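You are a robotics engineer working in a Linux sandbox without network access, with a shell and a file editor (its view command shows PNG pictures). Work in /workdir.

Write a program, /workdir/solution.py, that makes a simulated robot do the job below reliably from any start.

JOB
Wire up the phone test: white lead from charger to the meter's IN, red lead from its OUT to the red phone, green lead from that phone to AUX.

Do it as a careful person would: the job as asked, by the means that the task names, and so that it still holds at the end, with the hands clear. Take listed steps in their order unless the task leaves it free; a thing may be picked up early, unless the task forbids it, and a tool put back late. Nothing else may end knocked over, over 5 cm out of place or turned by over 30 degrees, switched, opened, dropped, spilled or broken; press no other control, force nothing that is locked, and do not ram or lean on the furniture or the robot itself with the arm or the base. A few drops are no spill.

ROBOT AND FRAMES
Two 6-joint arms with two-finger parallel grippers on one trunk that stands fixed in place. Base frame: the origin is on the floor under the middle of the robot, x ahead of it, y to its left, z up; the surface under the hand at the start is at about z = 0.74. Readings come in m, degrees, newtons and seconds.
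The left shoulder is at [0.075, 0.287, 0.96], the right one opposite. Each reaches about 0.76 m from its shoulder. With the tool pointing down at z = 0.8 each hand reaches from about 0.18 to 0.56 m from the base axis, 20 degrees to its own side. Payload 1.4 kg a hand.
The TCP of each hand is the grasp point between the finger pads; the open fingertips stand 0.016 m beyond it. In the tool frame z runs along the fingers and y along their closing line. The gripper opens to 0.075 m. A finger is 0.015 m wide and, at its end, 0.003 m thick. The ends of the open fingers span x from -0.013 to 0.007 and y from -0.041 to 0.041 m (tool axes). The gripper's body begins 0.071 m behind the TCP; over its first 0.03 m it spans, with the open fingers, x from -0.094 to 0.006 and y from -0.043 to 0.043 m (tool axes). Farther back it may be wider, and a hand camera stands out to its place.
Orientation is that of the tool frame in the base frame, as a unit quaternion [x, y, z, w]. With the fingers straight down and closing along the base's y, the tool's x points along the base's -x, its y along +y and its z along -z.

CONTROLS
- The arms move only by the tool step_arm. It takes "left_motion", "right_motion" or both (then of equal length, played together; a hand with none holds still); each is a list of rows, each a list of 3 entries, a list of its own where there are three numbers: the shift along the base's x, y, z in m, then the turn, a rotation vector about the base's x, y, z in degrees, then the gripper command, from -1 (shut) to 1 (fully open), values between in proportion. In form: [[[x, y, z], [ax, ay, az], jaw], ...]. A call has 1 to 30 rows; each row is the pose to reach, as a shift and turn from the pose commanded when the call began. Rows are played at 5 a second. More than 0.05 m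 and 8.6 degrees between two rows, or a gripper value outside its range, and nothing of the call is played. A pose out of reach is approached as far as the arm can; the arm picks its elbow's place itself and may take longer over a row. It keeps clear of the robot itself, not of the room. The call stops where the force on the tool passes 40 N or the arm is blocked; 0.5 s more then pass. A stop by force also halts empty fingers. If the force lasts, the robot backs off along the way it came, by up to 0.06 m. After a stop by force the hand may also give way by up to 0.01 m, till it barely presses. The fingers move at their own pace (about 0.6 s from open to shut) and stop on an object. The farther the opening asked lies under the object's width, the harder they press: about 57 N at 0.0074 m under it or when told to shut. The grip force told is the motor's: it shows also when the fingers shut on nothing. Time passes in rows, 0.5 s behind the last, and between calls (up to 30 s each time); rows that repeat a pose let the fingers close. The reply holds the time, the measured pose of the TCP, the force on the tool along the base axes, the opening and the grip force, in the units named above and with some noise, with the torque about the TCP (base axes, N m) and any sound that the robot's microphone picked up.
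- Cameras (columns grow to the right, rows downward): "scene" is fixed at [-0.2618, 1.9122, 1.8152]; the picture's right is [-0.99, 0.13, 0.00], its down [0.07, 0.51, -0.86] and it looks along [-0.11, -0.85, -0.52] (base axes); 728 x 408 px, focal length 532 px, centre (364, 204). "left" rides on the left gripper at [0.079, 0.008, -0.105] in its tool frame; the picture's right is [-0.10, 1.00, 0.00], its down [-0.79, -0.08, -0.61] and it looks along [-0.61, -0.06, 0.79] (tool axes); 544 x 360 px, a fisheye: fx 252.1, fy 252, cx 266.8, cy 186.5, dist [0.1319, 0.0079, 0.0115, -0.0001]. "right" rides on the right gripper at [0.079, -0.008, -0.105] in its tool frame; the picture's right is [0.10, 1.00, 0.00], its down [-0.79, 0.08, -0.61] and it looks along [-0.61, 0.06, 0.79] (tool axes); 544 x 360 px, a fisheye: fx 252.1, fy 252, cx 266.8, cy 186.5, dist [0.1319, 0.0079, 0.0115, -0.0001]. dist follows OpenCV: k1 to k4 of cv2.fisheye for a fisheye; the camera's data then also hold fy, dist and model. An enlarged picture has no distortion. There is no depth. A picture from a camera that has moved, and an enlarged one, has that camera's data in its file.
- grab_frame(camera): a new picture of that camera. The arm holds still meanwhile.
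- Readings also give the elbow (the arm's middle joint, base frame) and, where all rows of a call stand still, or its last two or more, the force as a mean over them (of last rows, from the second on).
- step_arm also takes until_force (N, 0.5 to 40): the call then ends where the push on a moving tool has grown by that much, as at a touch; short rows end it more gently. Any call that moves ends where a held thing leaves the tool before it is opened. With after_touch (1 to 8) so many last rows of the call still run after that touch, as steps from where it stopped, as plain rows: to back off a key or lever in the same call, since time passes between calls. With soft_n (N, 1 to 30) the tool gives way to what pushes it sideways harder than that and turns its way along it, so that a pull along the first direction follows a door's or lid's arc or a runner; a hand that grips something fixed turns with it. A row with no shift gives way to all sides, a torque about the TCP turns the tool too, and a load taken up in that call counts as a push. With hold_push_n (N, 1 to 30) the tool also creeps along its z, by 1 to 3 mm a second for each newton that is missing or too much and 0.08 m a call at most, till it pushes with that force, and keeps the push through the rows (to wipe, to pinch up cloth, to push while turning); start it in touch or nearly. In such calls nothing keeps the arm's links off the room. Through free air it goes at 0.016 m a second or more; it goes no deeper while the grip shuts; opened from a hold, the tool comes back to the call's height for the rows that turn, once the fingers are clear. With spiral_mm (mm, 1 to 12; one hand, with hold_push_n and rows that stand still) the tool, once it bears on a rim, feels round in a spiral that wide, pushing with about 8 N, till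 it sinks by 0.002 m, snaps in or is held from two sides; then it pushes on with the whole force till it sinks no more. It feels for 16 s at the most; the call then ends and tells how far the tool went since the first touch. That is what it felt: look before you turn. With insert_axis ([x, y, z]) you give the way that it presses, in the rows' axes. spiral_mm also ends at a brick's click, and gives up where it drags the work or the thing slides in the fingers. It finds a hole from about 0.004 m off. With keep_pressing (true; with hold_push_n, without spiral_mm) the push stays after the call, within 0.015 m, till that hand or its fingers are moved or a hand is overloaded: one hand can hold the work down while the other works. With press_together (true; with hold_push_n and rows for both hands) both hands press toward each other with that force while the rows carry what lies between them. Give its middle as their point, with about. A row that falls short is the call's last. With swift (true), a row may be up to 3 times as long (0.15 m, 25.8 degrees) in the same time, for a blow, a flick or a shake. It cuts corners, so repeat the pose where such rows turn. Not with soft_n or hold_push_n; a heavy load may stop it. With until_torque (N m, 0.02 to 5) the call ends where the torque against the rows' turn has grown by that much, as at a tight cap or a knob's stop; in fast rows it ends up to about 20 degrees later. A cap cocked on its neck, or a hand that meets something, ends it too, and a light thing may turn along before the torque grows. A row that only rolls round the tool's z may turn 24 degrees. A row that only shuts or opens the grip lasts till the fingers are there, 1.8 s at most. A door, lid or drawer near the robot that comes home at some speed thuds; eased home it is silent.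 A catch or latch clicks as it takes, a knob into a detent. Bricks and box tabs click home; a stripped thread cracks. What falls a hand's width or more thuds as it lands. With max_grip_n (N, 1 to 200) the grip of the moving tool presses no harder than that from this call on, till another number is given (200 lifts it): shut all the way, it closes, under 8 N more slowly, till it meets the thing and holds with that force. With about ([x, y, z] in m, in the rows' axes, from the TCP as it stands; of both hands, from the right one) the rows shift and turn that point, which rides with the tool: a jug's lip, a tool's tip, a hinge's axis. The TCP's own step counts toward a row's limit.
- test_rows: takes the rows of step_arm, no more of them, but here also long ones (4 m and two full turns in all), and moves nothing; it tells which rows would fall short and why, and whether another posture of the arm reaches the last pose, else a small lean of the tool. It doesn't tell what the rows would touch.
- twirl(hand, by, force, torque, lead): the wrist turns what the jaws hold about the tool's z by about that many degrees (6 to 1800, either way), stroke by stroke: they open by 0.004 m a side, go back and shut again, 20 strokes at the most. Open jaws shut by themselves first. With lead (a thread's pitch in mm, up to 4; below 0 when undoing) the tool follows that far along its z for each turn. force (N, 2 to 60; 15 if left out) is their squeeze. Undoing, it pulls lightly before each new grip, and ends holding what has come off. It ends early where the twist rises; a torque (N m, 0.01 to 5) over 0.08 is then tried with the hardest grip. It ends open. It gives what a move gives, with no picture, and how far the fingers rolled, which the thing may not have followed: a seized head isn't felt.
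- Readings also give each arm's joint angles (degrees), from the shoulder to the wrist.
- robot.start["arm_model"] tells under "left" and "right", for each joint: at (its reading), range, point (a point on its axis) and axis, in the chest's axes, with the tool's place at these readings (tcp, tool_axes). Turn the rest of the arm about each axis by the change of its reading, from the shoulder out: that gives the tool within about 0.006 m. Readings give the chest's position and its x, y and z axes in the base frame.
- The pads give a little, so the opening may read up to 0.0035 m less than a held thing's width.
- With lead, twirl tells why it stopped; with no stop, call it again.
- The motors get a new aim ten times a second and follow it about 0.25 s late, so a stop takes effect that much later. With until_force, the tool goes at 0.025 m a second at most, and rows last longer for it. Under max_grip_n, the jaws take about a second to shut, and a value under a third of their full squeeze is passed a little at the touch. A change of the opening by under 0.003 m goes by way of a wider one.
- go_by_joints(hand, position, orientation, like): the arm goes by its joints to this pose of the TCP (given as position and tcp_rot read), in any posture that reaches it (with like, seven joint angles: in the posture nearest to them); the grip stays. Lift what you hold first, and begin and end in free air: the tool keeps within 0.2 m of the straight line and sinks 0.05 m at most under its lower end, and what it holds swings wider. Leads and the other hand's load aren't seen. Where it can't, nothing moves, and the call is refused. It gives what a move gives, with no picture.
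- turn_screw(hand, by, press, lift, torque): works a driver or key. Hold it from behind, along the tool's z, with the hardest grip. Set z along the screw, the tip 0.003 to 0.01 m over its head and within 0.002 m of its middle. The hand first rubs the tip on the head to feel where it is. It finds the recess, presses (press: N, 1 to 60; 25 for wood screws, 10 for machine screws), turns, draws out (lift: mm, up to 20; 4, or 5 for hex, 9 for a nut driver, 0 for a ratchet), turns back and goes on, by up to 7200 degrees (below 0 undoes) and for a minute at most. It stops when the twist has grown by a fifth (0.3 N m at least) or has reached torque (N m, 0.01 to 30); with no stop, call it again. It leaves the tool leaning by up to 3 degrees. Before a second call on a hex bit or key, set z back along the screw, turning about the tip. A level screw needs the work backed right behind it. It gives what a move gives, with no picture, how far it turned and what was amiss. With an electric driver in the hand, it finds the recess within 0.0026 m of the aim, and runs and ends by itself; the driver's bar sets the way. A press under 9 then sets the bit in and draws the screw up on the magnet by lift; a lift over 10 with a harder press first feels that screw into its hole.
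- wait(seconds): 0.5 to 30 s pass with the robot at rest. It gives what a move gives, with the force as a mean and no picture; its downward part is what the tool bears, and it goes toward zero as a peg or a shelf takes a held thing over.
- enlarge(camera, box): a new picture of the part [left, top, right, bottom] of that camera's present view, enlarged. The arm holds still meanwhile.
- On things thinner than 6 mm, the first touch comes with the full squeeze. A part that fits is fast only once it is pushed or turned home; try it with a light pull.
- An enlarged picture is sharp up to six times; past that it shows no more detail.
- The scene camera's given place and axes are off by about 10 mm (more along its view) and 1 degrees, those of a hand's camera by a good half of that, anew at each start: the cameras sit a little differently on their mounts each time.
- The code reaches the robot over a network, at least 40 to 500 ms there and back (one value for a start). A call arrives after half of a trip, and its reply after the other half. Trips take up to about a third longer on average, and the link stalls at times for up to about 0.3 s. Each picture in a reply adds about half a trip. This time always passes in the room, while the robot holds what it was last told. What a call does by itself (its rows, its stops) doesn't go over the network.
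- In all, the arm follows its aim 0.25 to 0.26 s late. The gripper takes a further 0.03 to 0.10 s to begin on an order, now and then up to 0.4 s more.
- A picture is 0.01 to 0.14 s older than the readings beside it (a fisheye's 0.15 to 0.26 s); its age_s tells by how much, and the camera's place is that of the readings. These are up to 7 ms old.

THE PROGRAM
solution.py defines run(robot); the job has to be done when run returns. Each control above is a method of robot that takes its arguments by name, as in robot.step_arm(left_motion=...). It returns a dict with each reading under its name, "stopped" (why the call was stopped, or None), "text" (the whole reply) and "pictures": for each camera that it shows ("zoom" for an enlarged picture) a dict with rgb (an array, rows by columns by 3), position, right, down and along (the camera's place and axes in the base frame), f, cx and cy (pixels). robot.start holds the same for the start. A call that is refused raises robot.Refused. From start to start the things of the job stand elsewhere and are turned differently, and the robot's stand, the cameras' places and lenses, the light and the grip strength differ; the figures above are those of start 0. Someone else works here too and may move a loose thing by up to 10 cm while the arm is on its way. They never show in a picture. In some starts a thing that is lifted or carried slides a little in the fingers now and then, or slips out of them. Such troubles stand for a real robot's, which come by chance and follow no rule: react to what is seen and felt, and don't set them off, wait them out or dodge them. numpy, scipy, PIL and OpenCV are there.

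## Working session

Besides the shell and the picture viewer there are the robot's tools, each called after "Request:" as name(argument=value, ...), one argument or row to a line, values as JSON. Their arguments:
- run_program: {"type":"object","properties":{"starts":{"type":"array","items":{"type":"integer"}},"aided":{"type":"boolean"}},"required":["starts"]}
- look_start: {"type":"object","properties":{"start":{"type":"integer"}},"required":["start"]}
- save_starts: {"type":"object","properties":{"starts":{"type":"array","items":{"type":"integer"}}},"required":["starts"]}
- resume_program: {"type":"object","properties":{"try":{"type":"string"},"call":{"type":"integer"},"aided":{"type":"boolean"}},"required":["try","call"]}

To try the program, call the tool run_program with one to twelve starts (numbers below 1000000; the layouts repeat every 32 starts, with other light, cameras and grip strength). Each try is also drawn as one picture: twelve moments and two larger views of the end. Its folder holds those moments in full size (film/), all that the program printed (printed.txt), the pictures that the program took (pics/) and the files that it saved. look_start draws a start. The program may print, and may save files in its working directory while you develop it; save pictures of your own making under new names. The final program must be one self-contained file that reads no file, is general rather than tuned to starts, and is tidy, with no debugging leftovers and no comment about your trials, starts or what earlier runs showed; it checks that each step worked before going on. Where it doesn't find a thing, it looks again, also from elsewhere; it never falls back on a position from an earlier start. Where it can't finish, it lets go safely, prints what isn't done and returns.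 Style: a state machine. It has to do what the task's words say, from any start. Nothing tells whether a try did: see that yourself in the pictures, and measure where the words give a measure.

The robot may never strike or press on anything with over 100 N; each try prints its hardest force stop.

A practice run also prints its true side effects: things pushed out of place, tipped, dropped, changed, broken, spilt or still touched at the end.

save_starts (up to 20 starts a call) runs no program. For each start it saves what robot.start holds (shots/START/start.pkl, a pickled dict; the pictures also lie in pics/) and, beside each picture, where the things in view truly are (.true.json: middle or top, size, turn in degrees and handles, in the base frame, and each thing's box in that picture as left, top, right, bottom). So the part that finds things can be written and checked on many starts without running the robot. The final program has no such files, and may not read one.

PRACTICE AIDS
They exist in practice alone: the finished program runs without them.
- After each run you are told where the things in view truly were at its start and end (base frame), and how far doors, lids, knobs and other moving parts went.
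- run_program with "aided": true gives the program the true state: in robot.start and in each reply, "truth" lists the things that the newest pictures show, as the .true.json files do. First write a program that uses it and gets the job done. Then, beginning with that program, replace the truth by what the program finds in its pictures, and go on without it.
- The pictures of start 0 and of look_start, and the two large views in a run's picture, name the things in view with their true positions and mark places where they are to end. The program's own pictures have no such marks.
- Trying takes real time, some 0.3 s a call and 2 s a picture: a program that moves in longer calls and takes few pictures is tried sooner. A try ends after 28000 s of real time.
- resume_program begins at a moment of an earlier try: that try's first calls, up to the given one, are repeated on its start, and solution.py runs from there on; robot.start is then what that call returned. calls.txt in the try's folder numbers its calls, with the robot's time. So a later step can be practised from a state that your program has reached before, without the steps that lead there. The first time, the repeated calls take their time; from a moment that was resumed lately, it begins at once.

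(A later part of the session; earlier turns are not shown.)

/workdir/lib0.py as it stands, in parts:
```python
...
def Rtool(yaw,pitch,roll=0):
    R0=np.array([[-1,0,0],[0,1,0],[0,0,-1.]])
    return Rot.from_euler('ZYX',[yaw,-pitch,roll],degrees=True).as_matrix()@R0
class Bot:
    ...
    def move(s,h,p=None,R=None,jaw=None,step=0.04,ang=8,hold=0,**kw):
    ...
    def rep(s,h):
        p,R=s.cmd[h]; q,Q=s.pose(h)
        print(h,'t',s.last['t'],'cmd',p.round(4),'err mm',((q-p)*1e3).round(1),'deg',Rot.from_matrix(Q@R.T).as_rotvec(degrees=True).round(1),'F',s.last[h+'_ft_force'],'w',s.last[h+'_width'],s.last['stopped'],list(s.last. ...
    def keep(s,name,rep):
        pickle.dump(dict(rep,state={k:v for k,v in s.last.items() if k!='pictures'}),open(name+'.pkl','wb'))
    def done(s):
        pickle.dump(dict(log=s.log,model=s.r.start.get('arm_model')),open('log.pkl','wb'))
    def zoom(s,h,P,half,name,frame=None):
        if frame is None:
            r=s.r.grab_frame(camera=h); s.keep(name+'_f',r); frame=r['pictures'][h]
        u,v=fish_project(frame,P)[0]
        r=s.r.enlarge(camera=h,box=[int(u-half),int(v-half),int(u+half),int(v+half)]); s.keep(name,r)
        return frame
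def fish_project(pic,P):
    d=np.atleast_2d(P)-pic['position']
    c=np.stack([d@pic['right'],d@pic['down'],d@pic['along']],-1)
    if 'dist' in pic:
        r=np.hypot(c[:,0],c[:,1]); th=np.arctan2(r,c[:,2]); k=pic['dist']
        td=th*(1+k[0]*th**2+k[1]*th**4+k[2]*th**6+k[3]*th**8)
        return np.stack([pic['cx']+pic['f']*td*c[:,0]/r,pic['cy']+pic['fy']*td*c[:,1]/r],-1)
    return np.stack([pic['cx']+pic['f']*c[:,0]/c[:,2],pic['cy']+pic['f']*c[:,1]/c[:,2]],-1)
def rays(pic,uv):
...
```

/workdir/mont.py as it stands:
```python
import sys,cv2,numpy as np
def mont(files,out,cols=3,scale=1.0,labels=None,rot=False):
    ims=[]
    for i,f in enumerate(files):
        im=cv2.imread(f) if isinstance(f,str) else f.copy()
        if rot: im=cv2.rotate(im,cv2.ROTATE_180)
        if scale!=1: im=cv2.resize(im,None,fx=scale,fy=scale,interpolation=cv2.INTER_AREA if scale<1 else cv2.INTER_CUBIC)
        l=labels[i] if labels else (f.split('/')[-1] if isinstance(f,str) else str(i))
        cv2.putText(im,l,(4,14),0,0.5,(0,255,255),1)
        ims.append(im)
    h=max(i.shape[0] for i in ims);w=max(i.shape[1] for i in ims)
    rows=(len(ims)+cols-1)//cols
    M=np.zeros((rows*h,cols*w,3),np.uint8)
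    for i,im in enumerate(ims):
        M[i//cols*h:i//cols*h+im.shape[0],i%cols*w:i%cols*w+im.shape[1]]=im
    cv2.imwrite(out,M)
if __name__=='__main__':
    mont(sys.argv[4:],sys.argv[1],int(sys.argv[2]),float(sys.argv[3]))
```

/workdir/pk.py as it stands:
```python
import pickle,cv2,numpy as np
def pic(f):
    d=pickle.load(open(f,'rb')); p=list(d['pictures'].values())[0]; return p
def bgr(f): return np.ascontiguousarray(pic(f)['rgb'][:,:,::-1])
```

View /workdir/view/a.png

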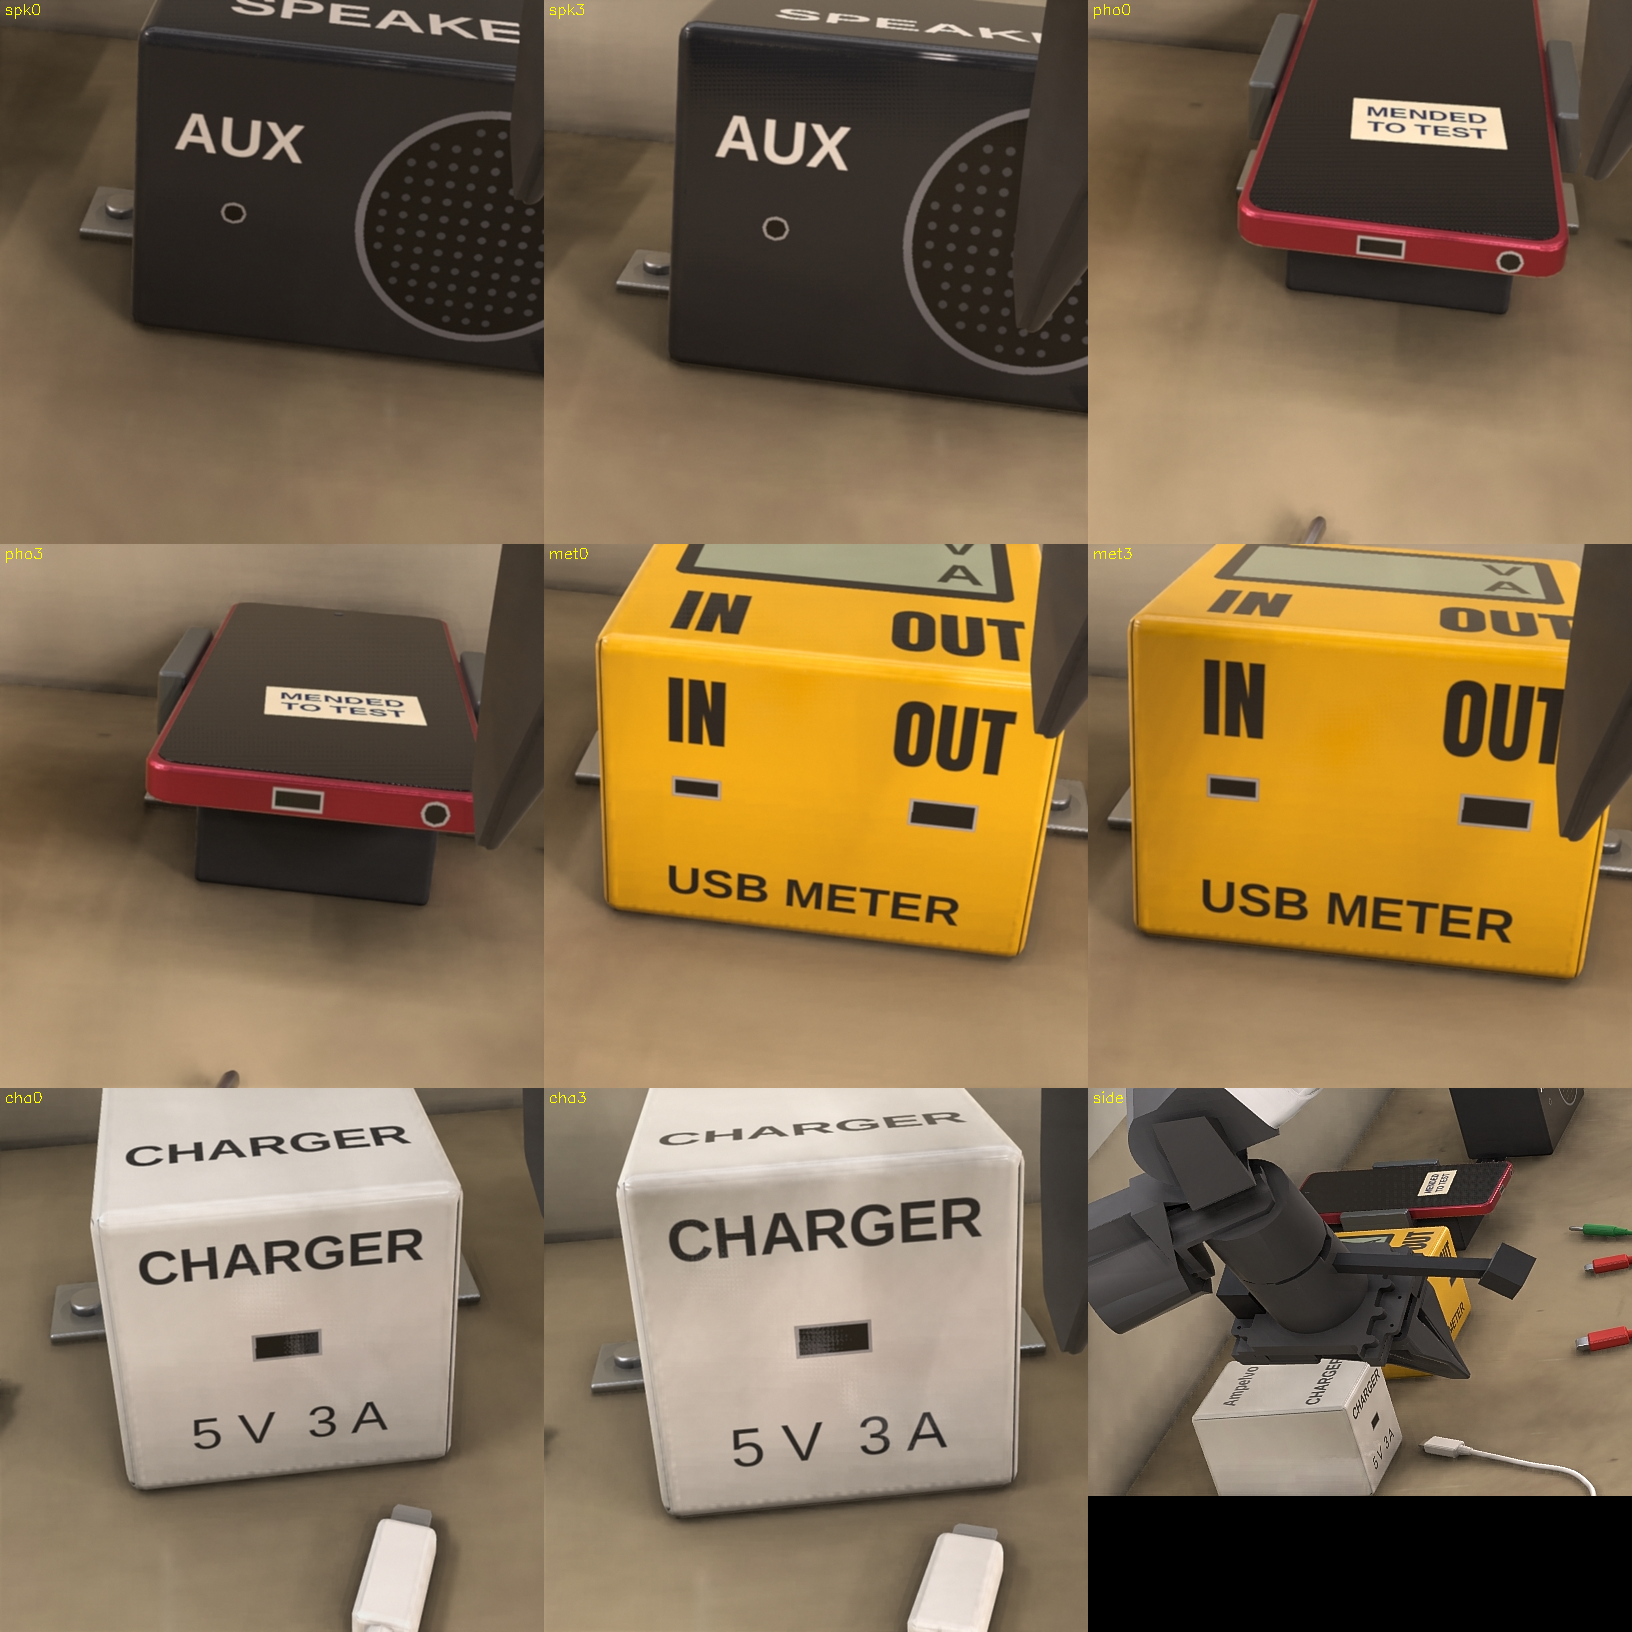

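```bash
cd /workdir; cat > kin.py <<'E'
import numpy as np,pickle
from scipy.spatial.transform import Rotation as Rot
class Kin:
    def __init__(s,m,chest=(0,0,0.96)):
        k=[0,1,3,4,5,6]
        s.at=np.radians(np.array(m['at']))[k]; s.pt=np.array(m['point'])[k]+chest; s.ax=np.array(m['axis'])[k]
        s.ax/=np.linalg.norm(s.ax,axis=1,keepdims=True)
        s.tcp=np.array(m['tcp'])+chest; s.R=Rot.from_matrix(np.array(m['tool_axes']).T).as_matrix()
    def fk(s,q):
        R=np.eye(3);t=np.zeros(3);P=[];A=[]
        for i in range(6):
            P.append(R@s.pt[i]+t);A.append(R@s.ax[i])
            r=Rot.from_rotvec(s.ax[i]*(q[i]-s.at[i])).as_matrix()
            t=t+R@(s.pt[i]-r@s.pt[i]);R=R@r
        p=R@s.tcp+t
        J=np.array([np.r_[np.cross(a,p-c),a] for a,c in zip(A,P)]).T
        return p,R@s.R,J
    def ik(s,p,R,q):
        q=q.copy()
        for _ in range(20):
            a,B,J=s.fk(q); q+=np.linalg.solve(J,np.r_[p-a,Rot.from_matrix(R@B.T).as_rotvec()])
        return q
def qof(rep,h): return np.radians(np.array(rep[h+'_joint angles']))[[0,1,3,4,5,6]]
E
python3 - <<'E'
import sys; sys.path.insert(0,'/workdir')
from kin import *
np.set_printoptions(precision=2,suppress=True,linewidth=200)
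L=pickle.load(open('/workdir/runs/005_start0/log.pkl','rb'))
K={h:Kin(L['model'][h]) for h in ('left','right')}
for e in L['log'][4:]:
    h=e['h'];r=e['rep'];k=K[h];q=qof(r,h)
    p,R,J=k.fk(q); P=np.array(r[h+'_position']); Q=Rot.from_quat(r[h+'_tcp_rot']).as_matrix()
    qm=k.ik(P,Q,q); qc=k.ik(e['p'],e['R'],q)
    tau=J.T@np.r_[r[h+'_ft_force'],r[h+'_torque']]
    print(h[0],'fkerr',((p-P)*1e3).round(1),'dq',np.degrees(qm-qc),'tau',tau)
E
```

```text
r fkerr [0.2 0.3 0.1] dq [ 0.05 -0.72  0.09  0.21  0.55  0.84] tau [ 0.12  0.07  0.88  0.57 -0.07  0.09]
r fkerr [ 0.1  0.4 -0. ] dq [ 0.2  -0.2   0.7  -0.07 -0.33 -0.41] tau [-0.29 -0.03  0.59  0.45  0.14 -0.08]
r fkerr [ 0.2 -0.3 -0. ] dq [ 0.28  0.37  0.51 -3.3  -0.05 -0.47] tau [-0.07  0.44  0.54  0.12  0.05 -0.06]
r fkerr [-0.1 -0.4 -0.3] dq [-0.13 -0.56  0.35 -0.34 -0.57 -0.79] tau [-0.13  0.02  0.82  0.67  0.03 -0.11]
r fkerr [-0.4 -0.1 -0.3] dq [ 0.02 -0.77  0.74 -0.37 -0.81 -0.75] tau [-0.61  0.68  1.65  1.02  0.16 -0.2 ]
r fkerr [-0.3  0.1  0.1] dq [ 0.24 -0.23 -0.03  0.95  0.69  0.52] tau [-0.35 -0.31 -0.82 -0.43  0.21 -0.  ]
r fkerr [-0.1 -0.3  0.1] dq [ 0.02 -0.59  0.94 -1.22 -0.49 -0.71] tau [-0.11  0.2   1.23  0.8   0.01 -0.11]
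r fkerr [-0.5 -0.  -0.5] dq [ 0.08  0.3   0.75 -2.86  0.62 -0.75] tau [-0.15  0.87  0.94  0.3   0.04 -0.03]
r fkerr [-0.1  0.3 -0.2] dq [ 0.06 -0.38  0.69 -0.81 -0.5  -0.65] tau [-0.21  1.22  2.18  1.55  0.03 -0.24]
r fkerr [0.1 0.6 0.4] dq [ 0.13 -0.8   1.29 -1.41 -0.56 -0.87] tau [-1.03  1.01  2.05  1.86  0.22 -0.35]
r fkerr [-0.1 -0.2 -0.3] dq [0.01 0.01 0.   0.55 0.36 0.44] tau [ 0.06 -0.59 -1.5  -0.9  -0.02  0.13]
r fkerr [-0.3  0.2 -0.3] dq [-0.02 -0.49  0.35 -0.65 -0.54 -0.55] tau [-0.86  0.6   1.18  0.81  0.26 -0.18]
r fkerr [-0.2 -0.2 -0.1] dq [-0.09  0.01  0.9  -2.44  0.69 -1.06] tau [ 0.05  0.89  0.43 -0.07 -0.03 -0.01]
r fkerr [ 0.1 -0.1 -0. ] dq [ 0.05  0.07  0.09 -1.16  0.61  1.3 ] tau [ 0.12 -0.31 -1.1  -0.77 -0.11  0.1 ]
l fkerr [-0.3  0.   0. ] dq [-0.43 -0.57  0.09  0.75 -0.83 -0.94] tau [-0.05 -0.02  0.2   0.18 -0.01 -0.08]
l fkerr [-0.1  0.3  0.1] dq [-0.19  0.02 -0.05  0.48  0.51  0.31] tau [ 0.03  0.05 -0.95 -0.64  0.04  0.01]
l fkerr [-0.3  0.2 -0. ] dq [-0.17 -0.06  0.49 -1.28 -0.72 -0.94] tau [-0.33  0.42  1.13  0.65  0.15 -0.15]
l fkerr [0.4 0.1 0.3] dq [-0.08  0.1  -0.17  0.61  0.43  0.31] tau [0.07 0.1  1.11 0.8  0.01 0.01]
l fkerr [-0.3  0.4 -0.3] dq [ 0.1   0.3   0.39 -2.54  0.77 -0.52] tau [-0.31  0.57  0.7   0.24  0.2  -0.1 ]
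l fkerr [0.1 0.1 0.2] dq [ 0.26 -0.47  0.31 -1.47 -0.11  1.64] tau [-0.19  0.44  1.14  0.56  0.01  0.05]
r fkerr [0.2 0.5 0.6] dq [-0.09 -0.55  0.71  0.32 -1.35 -0.69] tau [-0.43  0.49  1.23  1.    0.1  -0.2 ]
r fkerr [-0.   0.  -0.2] dq [ 0.15 -0.32  0.48  0.28 -0.09  0.85] tau [ 0.28 -0.32  0.39  0.48 -0.05 -0.02]
r fkerr [-0.1  0.3  0.2] dq [ 0.12 -0.44  0.69 -0.42  0.22  0.88] tau [-0.47  0.42  1.64  1.28  0.23 -0.2 ]
r fkerr [-0.3 -0.1  0.3] dq [ 0.16 -0.42  0.71 -0.7   0.31  0.85] tau [-0.38  0.08  1.26  1.09  0.21 -0.13]
r fkerr [-0.2  0.2 -0.4] dq [ 0.09 -0.48  0.65 -0.81  0.3   0.73] tau [-0.29  0.76  1.7   1.21  0.13 -0.13]
r fkerr [0.6 0.2 0.7] dq [ 0.08 -0.31  0.2  -0.42  0.4   0.85] tau [-0.33  0.52  1.71  1.33  0.19 -0.15]
r fkerr [ 0.1 -0.2  0. ] dq [ 0.01 -0.34  0.27 -0.48  0.36  0.78] tau [-0.21  0.38  1.54  1.22  0.14 -0.11]
r fkerr [ 0.5 -0.3  0.4] dq [ 0.04 -0.28  0.04 -0.51  0.34  0.66] tau [ 0.32  0.76  1.92  1.46 -0.09 -0.1 ]
r fkerr [0.  0.2 0.4] dq [-0.04 -0.38  0.38 -0.69  0.23  0.61] tau [-0.53  0.34  1.43  1.18  0.23 -0.11]
r fkerr [-0.2 -0.4 -0.6] dq [ 0.12 -0.56  0.37  0.34 -0.15  0.77] tau [ 0.35  0.36  1.83  1.54  0.05 -0.14]
r fkerr [0.2 0.2 0. ] dq [ 0.31 -0.75  0.41  1.51 -0.53  0.87] tau [ 2.13 -2.1   0.38  1.17 -0.25  0.01]
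r fkerr [0.2 0.1 0.4] dq [ 0.49 -0.85  0.34  2.76 -0.98  0.97] tau [ 2.44 -2.4   1.17  2.08 -0.17 -0.08]
r fkerr [ 0.2 -0.6 -0.4] dq [ 0.75 -1.16  0.85  3.36 -1.16  0.94] tau [ 4.08 -4.34 -0.26  1.54 -0.43  0.05]
r fkerr [-0.2  0.1  0. ] dq [ 0.93 -1.28  0.82  4.61 -1.57  1.13] tau [ 4.51 -5.02  0.01  2.15 -0.44  0.07]
r fkerr [0.2 0.2 0.4] dq [ 1.07 -1.56  1.1   5.52 -2.16  1.16] tau [ 5.82 -5.22  0.52  2.85 -0.81  0.05]
r fkerr [ 0.4 -0.1  0.1] dq [ 1.13 -1.65  0.98  6.84 -2.92  1.29] tau [ 6.28 -6.77 -0.19  2.92 -0.84  0.12]
r fkerr [0.1 0.6 0.8] dq [ 1.33 -1.7   0.87  8.07 -3.28  1.46] tau [ 6.81 -7.83 -0.65  3.07 -0.9   0.1 ]
r fkerr [ 0.   0.1 -0. ] dq [ 1.44 -1.69  0.53  9.59 -3.91  1.59] tau [ 7.32 -8.57 -1.02  3.18 -1.    0.21]
r fkerr [ 0.3 -0.1 -0.4] dq [ 1.54 -2.17  1.29 10.08 -4.64  1.65] tau [ 7.95 -8.94 -0.95  3.56 -1.15  0.19]
r fkerr [-0.2 -0.2 -0.6] dq [ 1.59 -2.22  1.13 11.31 -5.42  1.81] tau [ 9.38 -9.53 -1.22  3.76 -1.61  0.24]
r fkerr [ 0.2  0.  -0.1] dq [ 1.33 -1.78  0.27 11.06 -5.63  0.91] tau [  8.41 -10.86  -3.91   1.33  -1.35   0.27]
r fkerr [ 0.2 -0.5 -0.2] dq [ 1.05 -1.63  0.44  8.66 -4.81  0.15] tau [ 6.78 -9.91 -3.63  1.   -0.96  0.2 ]
r fkerr [0.6 0.1 0.7] dq [ 0.87 -1.36  0.46  6.29 -3.23 -0.22] tau [ 5.29 -7.97 -3.32  0.25 -0.64  0.17]
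r fkerr [ 0.2 -0.4  0.1] dq [ 0.6  -0.78  0.49  3.92 -2.3  -0.34] tau [ 3.77 -4.34 -2.12 -0.26 -0.52  0.14]
r fkerr [-0.1 -0.2 -0.1] dq [ 0.31 -0.13  0.47  1.62 -1.08 -0.42] tau [ 0.97 -1.53 -1.69 -1.02 -0.12  0.16]
r fkerr [0.4 0.1 0.5] dq [ 0.12  0.07  0.71  0.03 -0.38 -0.36] tau [ 0.14 -0.17 -1.52 -1.33 -0.12  0.08]
```

```bash
cd /workdir; cat > ba0.py <<'E'
from lib0 import *
from pk import *
from scipy.optimize import least_squares
from scipy import ndimage as ndi
np.set_printoptions(precision=2,suppress=True,linewidth=200)
RUN='runs/005_start0/'
def camRt(p):
    R=Rot.from_matrix(np.array([p['right'],p['down'],p['along']]).T).as_matrix(); return R,np.array(p['position'])
def blobs(p,dark):
    g=cv2.GaussianBlur(p['rgb'][:,:,:2].astype(np.float32).mean(2),(0,0),0.7)
    k=cv2.getStructuringElement(cv2.MORPH_ELLIPSE,(41,41))
    bg=cv2.morphologyEx(g,cv2.MORPH_CLOSE if dark else cv2.MORPH_OPEN,k)
    m=(g<0.58*bg) if dark else (g>bg+45)
    n,l,st,c=cv2.connectedComponentsWithStats(m.astype(np.uint8))
    ok=[i for i in range(1,n) if 60<st[i,4]<4000 and st[i,2]<90 and st[i,3]<95 and st[i,0]>1 and st[i,1]>1 and st[i,0]+st[i,2]<543 and st[i,1]+st[i,3]<543]
    return c[ok]+0.5
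if __name__=='__main__':
  from mont import mont
  ims=[]
  for n in ('met','cha'):
    for k in range(4):
        p=pic(RUN+f'{n}{k}.pkl'); c=blobs(p,True); im=cv2.rotate(bgr(RUN+f'{n}{k}.pkl'),cv2.ROTATE_180)
        for i,(u,v) in enumerate(c): cv2.putText(im,str(i),(int(544-u),int(544-v)),0,0.8,(0,0,255),2)
        ims.append(im)
  mont(ims,'view/a.png',4,0.7)
E
python3 ba0.py
```

```text
(no output)
```

View /workdir/view/a.png

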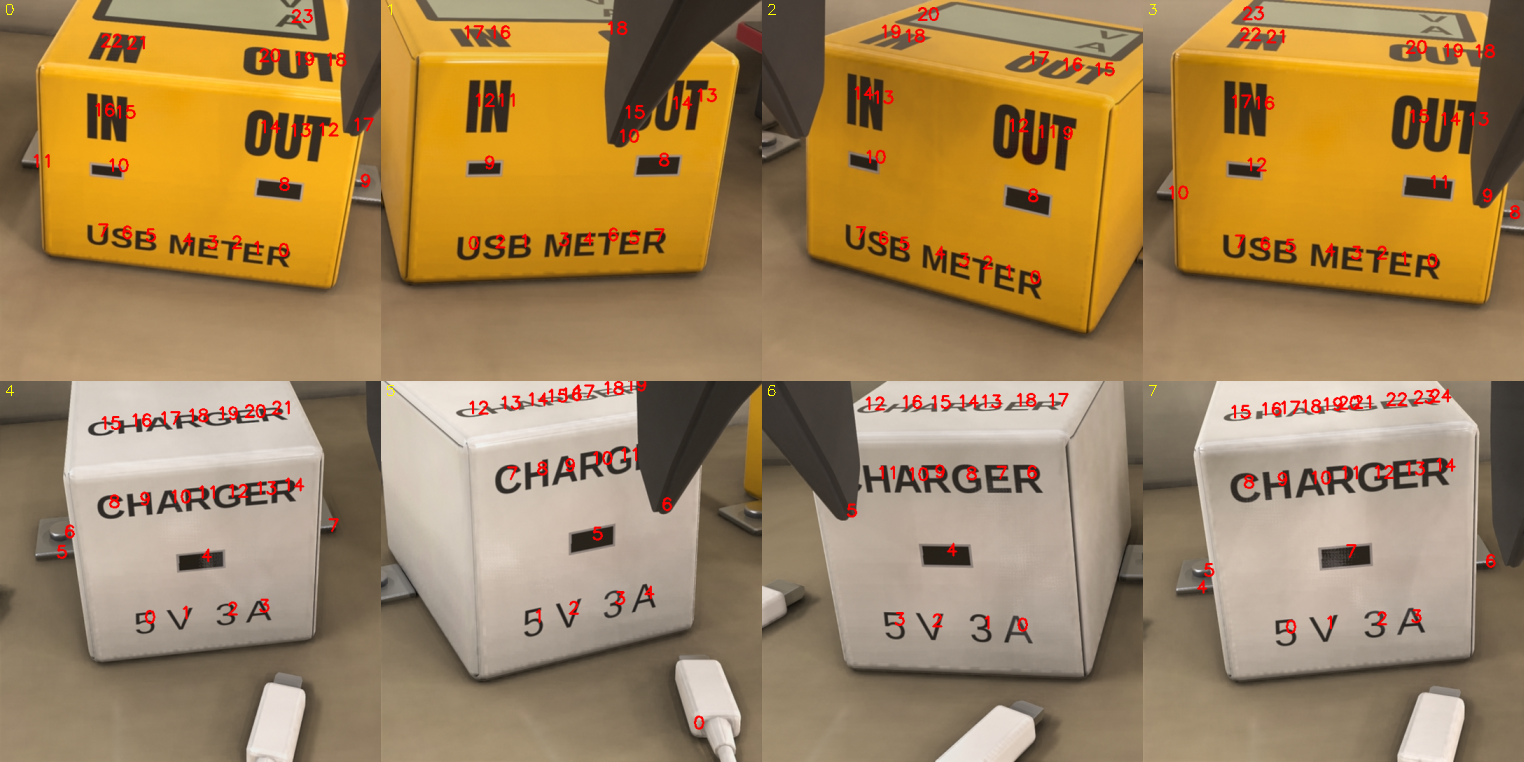

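```bash
cd /workdir; cat > ba1.py <<'E'
from ba0 import *
IDX={'met':[[16,15,14,13,12,10,8,7,6,5,4,3,2,1,0],[12,11,-1,14,13,9,8,0,2,1,3,4,6,5,7],[14,13,12,11,9,10,8,7,6,5,4,3,2,1,0],[17,16,15,14,-1,12,11,7,6,5,4,3,2,1,0]],
'cha':[[8,9,10,11,12,13,14,4,0,1,2,3],[7,8,9,10,11,-1,-1,5,1,2,3,4],[-1,11,10,9,8,7,6,4,3,2,1,0],[8,9,10,11,12,13,14,7,0,1,2,3]]}
out={}
for n,x0 in (('met',0.48),('cha',0.495)):
    P=[pic(RUN+f'{n}{k}.pkl') for k in range(4)]; C=[blobs(p,True) for p in P]; idx=np.array(IDX[n]); N=idx.shape[1]
    d=rays(P[0],C[0][idx[0]]); X=P[0]['position']+d*((x0-P[0]['position'][0])/d[:,0])[:,None]
    o=X.mean(0)
    def unpack(v):
        D=Rot.from_rotvec(v[:3]).as_matrix(); t=o+[v[3],0,0]
        L=np.c_[np.zeros(N),v[4:4+2*N].reshape(N,2)]
        cams=[]
        for k in range(4):
            w=v[4+2*N+6*k:][:6]; R,c=camRt(P[k]); cams.append((Rot.from_rotvec(w[:3]).as_matrix()@R,c+w[3:]))
        return D,t,L,cams
    def res(v):
        D,t,L,cams=unpack(v); W=L@D.T+t; r=[]
        for k,(R,c) in enumerate(cams):
            q=(W-c)@R; uv=q[:,:2]/q[:,2:]*P[k]['f']+[P[k]['cx'],P[k]['cy']]; m=idx[k]>=0
            r.append((uv[m]-C[k][idx[k][m]]).ravel()/0.15)
        w=v[4+2*N:].reshape(4,6)
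        return np.concatenate(r+[(w[:,:3]/0.1).ravel(),(w[:,3:]/0.002).ravel(),[v[0]*100]])
    v=np.r_[np.zeros(4),(X-o)[:,1:].ravel(),np.zeros(24)]
    s=least_squares(res,v,x_scale='jac'); D,t,L,cams=unpack(s.x)
    print(n,'rms px',np.sqrt(np.mean(s.fun[:-25]**2))*0.15,'rot',np.degrees(s.x[:3]),'t',t*1e3); print((L[:,1:]*1e3).T)
    w=s.x[4+2*N:].reshape(4,6); print(np.c_[np.degrees(w[:,:3]),w[:,3:]*1e3])
    out[n]=(D,t,L,cams)
pickle.dump(out,open('ba1.pkl','wb'))
E
python3 ba1.py
```

```text
met rms px 0.41438358699491257 rot [ 0.    1.82 -3.02] t [470.62  56.21 768.1 ]
[[ 29.01  22.43 -20.6  -29.3  -36.92  24.63 -28.17  27.66  19.76  12.25   0.19  -7.61 -15.26 -21.86 -30.06]
 [ 35.46  35.46  35.15  34.81  36.29  16.51  16.16  -9.03  -8.8   -8.83  -8.79  -8.89  -7.88  -8.97  -8.7 ]]
[[ 0.35 -0.78 -1.18 -1.41 -0.44 -1.39]
 [-0.19  0.04 -1.75  1.23  1.62  1.33]
 [ 0.17 -0.23 -1.19  2.17  0.83  1.32]
 [ 0.32 -1.25 -0.82 -1.99 -2.01 -1.26]]
cha rms px 0.12015747725081247 rot [-0.    0.1  -0.58] t [478.34 231.69 780.97]
[[ 23.96  15.12   6.71  -1.31 -10.05 -18.22 -26.52  -1.81  16.92   5.58  -9.49 -19.6 ]
 [ 23.58  23.56  23.23  23.93  23.49  23.66  23.94   0.85 -21.67 -21.57 -21.8  -22.07]]
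[[ 0.05  1.32 -0.96 -0.49  0.44  1.37]
 [-0.07  1.53 -0.73  0.32 -0.3  -0.64]
 [ 0.7   1.18 -0.94  0.58  0.25 -0.79]
 [ 0.33  1.17 -0.64 -0.41 -0.39  0.06]]
```

```bash
cd /workdir; cat lib0.py > solution.py; cat >> solution.py <<'E'
def run(robot):
    b=Bot(robot)
    b.move('left',[0.36,0.45,0.90],Rtool(-7,0,31),jaw=-1,hold=3)
    sc=robot.start['pictures']['scene']
    u,v=fish_project(sc,np.array([0.36,0.43,0.95]))[0]
    b.keep('side',robot.enlarge(camera='scene',box=[int(u-40),int(v-22),int(u+40),int(v+22)]))
    b.move('left',[0.28,0.38,0.98],Rtool(0,0),jaw=1)
    fr=robot.start['pictures']['right']
    def hz(name,half=45,du=0,dv=0):
        b.keep(name,robot.enlarge(camera='right',box=[270+du-half,170+dv-half,270+du+half,170+dv+half]))
    b.move('right',[0.33,0.0,0.86],Rtool(0,0),jaw=-0.2,hold=3); hz('open')
    d=np.array([np.cos(0.297),np.sin(0.297),0]); P=np.array([0.36,0.076,0.744])-0.008*d
    b.move('right',P+[0,0,0.04],Rtool(17,30),hold=2); hz('pre')
    for z in (0.02,0.016,0.013,0.010,0.007,0.004):
        b.move('right',P+[0,0,z],hold=2)
    hz('down')
    b.move('right',jaw=-1,hold=4); hz('shut')
    b.move('right',P+[0,0,0.05],hold=3); hz('up')
    b.keep('upf',robot.grab_frame(camera='right'))
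    b.move('left',[0.37,0.20,0.80],Rtool(-90,35),hold=3)
    b.zoom('left',P+[0.01,0,0.04],45,'lside')
    b.done()
E
```

```text
(no output)
```

Request:
run_program(
  starts=[0],
  aided=true,
)

```text
start 0: the program ran to its end; ended at 24 s after 22 calls; force stops 0; side effects: tr red lead a is still touched; picture: runs/006_start0/film.png
truly, at the start (base frame, m): white lead middle [0.38, 0.304, 0.742]; white wide plug middle [0.497, 0.314, 0.744], turned -113.0 degrees; white small plug middle [0.441, 0.213, 0.744], turned -113.0 degrees; red lead middle [0.276, -0.009, 0.742]; red wide plug middle [0.36, 0.076, 0.744], turned -73.0 degrees; red small plug middle [0.382, -0.042, 0.744], turned -74.0 degrees; green lead middle [0.287, -0.127, 0.742]; green jack plug middle [0.406, -0.099, 0.744], turned -105.0 degrees; green jack plug middle [0.362, -0.211, 0.744], turned -105.0 degrees; burnt charging board middle [0.3, 0.44, 0.743], turned -90.0 degrees
truly, at the end (base frame, m): white lead middle [0.38, 0.304, 0.742]; white wide plug middle [0.497, 0.314, 0.744], turned -113.0 degrees; white small plug middle [0.441, 0.213, 0.744], turned -113.0 degrees; red lead middle [0.277, -0.005, 0.751]; red wide plug middle [0.357, 0.084, 0.777], turned -70.0 degrees; red small plug middle [0.382, -0.042, 0.744], turned -74.0 degrees; green lead middle [0.287, -0.127, 0.742]; green jack plug middle [0.406, -0.099, 0.744], turned -105.0 degrees; green jack plug middle [0.362, -0.211, 0.744], turned -105.0 degrees; burnt charging board middle [0.3, 0.44, 0.743], turned -90.0 degrees; board rest middle [0.35, 0.55, 0.744], turned -90.0 degrees; new charging board middle [0.35, 0.55, 0.751], turned -90.0 degrees
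left t 3.2 cmd [0.36 0.45 0.9 ] err mm [-0.9 -1.5 -1.4] deg [-0.7 -0.3  0.4] F [-2.3, -0.2, 1.5] w 0.0004 None []
left t 4.8 cmd [0.28 0.38 0.98] err mm [ 0.4  3.  -0.4] deg [ 0.9  0.  -0.3] F [0.7, -1.4, -1.8] w 0.0749 None []
right t 7.0 cmd [0.33 0.   0.86] err mm [-3.5 -0.6  0.5] deg [0.1 0.5 0.7] F [-3.7, -3.6, 0.3] w 0.0302 None []
right t 9.1 cmd [0.3524 0.0737 0.784 ] err mm [-1.5  1.9  2.3] deg [ 0.4  0.7 -0.1] F [0.2, 0.3, 1.6] w 0.0302 None []
right t 10.4 cmd [0.3524 0.0737 0.764 ] err mm [-2.8  0.   2.8] deg [ 0.5  0.5 -0. ] F [-0.1, 1.0, 2.0] w 0.0302 None []
right t 11.5 cmd [0.3524 0.0737 0.76  ] err mm [-2.8 -0.4  1.3] deg [ 0.2  0.8 -0.1] F [-2.4, -1.3, 0.9] w 0.0302 None []
right t 12.7 cmd [0.3524 0.0737 0.757 ] err mm [-2.2 -0.2  0.9] deg [ 0.3  0.6 -0.1] F [-2.3, -2.8, 1.5] w 0.0302 None []
right t 13.9 cmd [0.3524 0.0737 0.754 ] err mm [-2.3 -0.3  2.1] deg [ 0.2  0.8 -0. ] F [-2.2, -2.9, 2.5] w 0.0302 None []
right t 15.1 cmd [0.3524 0.0737 0.751 ] err mm [-2.3 -0.3  4.4] deg [0.2 0.7 0.1] F [-4.3, -3.5, 10.5] w 0.03 None []
right t 16.2 cmd [0.3524 0.0737 0.748 ] err mm [-2.  -0.6  6.9] deg [-0.1  0.5  0.3] F [-6.3, -6.8, 13.7] w 0.0301 None []
right t 18.1 cmd [0.3524 0.0737 0.748 ] err mm [-1.5  3.5  7.1] deg [0.8 0.1 0.5] F [-2.8, 0.8, 12.3] w 0.0148 None []
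right t 19.8 cmd [0.3524 0.0737 0.794 ] err mm [-1.9  1.3 -4.1] deg [0.3 0.3 0.4] F [0.1, 1.1, -3.1] w 0.0148 None []
left t 23.6 cmd [0.37 0.2  0.8 ] err mm [-0.7  2.  -0.3] deg [0.6 0.5 0.6] F [-3.1, -0.6, 1.4] w 0.0749 None []
```

```bash
cd /workdir; python3 -c "
from mont import *
from pk import *
import glob
R=sorted(glob.glob('runs/*'))[-1]+'/'
n=['open','down','shut','up','lside']
mont([cv2.rotate(bgr(R+x+'.pkl'),cv2.ROTATE_180) for x in n]+[bgr(R+'side.pkl')[:544,92:636]],'view/a.png',3,1,n+['side'])
"
```

```text
(no output)
```

View /workdir/view/a.png

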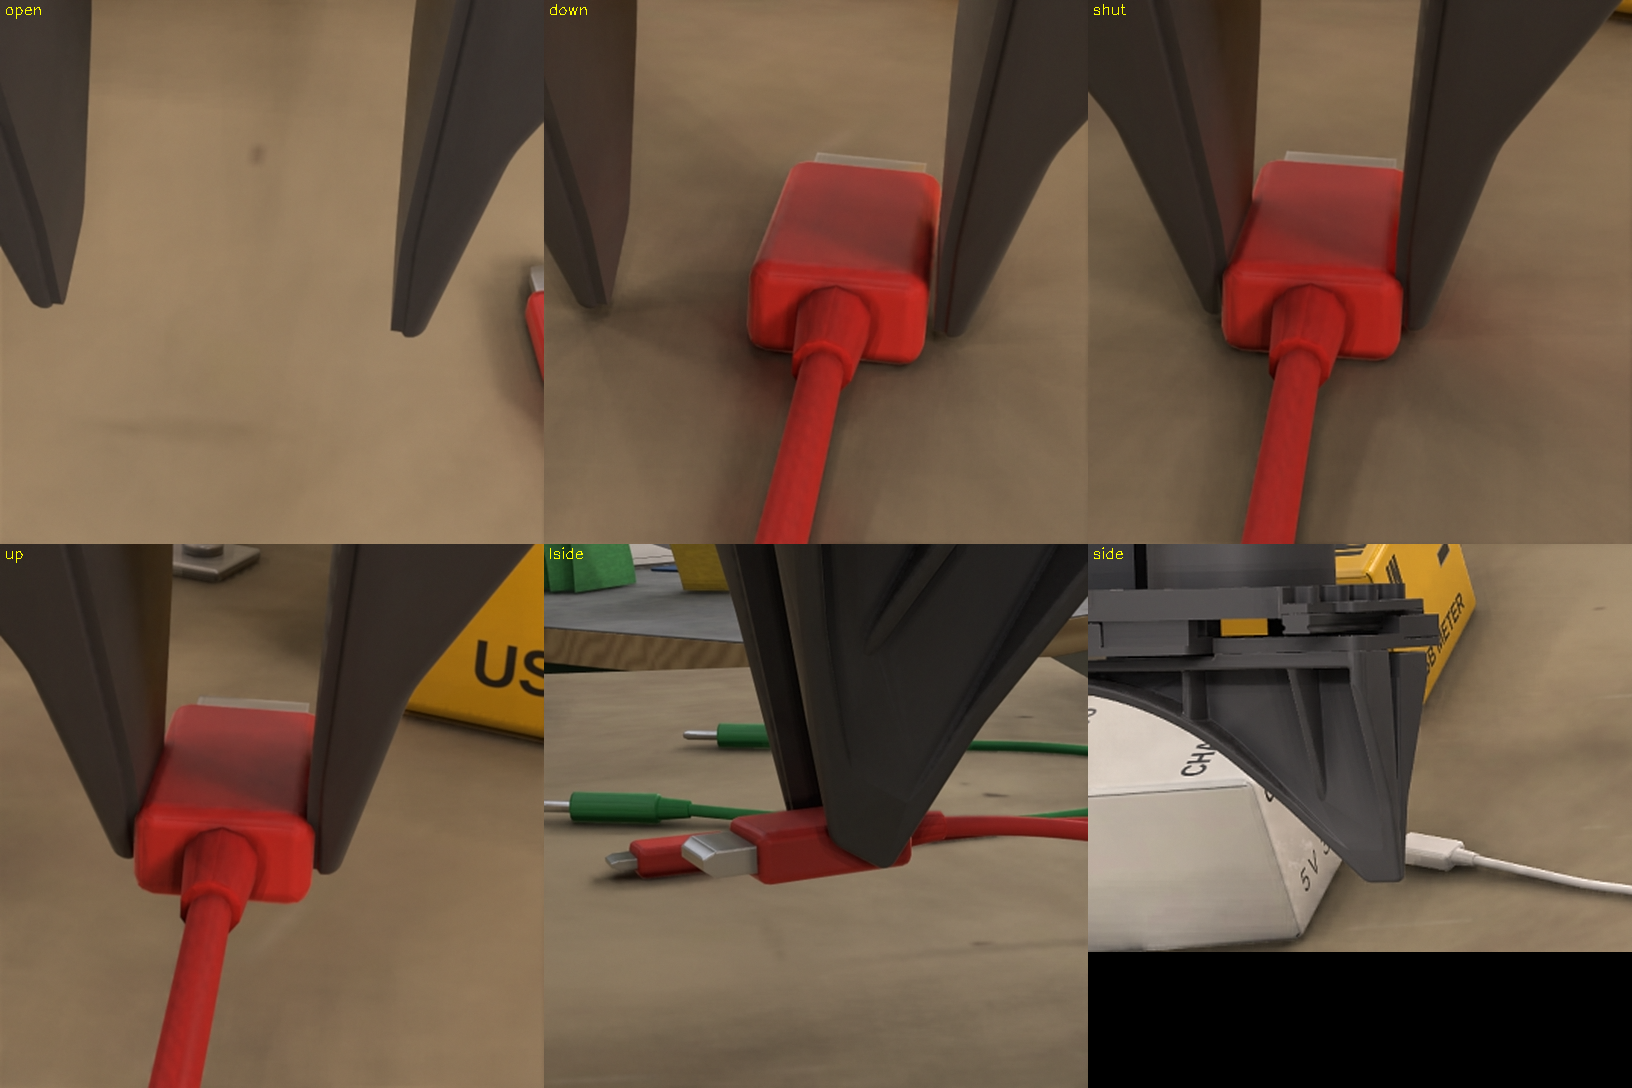

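```bash
cd /workdir; cat >> lib0.py <<'E'
def both(b,goals,jaw=None,hold=2):
    n=1;D={}
    for h,(p,R) in goals.items():
        p0,R0=b.cmd[h]; d=np.array(p)-p0; rv=Rot.from_matrix(R@R0.T).as_rotvec(degrees=True); D[h]=(d,rv)
        n=int(max(n,np.ceil(np.linalg.norm(d)/0.04),np.ceil(np.linalg.norm(rv)/8)))
        b.cmd[h]=(np.array(p),R)
        if jaw is not None: b.jaw[h]=jaw
    b.last=b.r.step_arm(**{h+'_motion':[[list(d*min(i+1,n)/n),list(rv*min(i+1,n)/n),b.jaw[h]] for i in range(n+hold)] for h,(d,rv) in D.items()})
    for h in goals: b.rep(h)
E
cat lib0.py > solution.py; cat >> solution.py <<'E'
def run(robot):
    b=Bot(robot)
    both(b,{'left':([0.34,0.20,0.93],Rtool(0,0)),'right':([0.34,-0.16,0.93],Rtool(0,0))},jaw=-0.4,hold=3)
    for h in ('left','right'):
        b.keep('top_'+h,robot.grab_frame(camera=h))
        b.keep('tips_'+h,robot.enlarge(camera=h,box=[220,120,320,220]))
    both(b,{'left':([0.37,0.17,0.90],Rtool(0,30)),'right':([0.37,-0.15,0.90],Rtool(0,30))},jaw=1,hold=3)
    for h in ('left','right'):
        b.keep('dev_'+h,robot.enlarge(camera=h,box=[100,0,440,220]))
E
```

```text
(no output)
```

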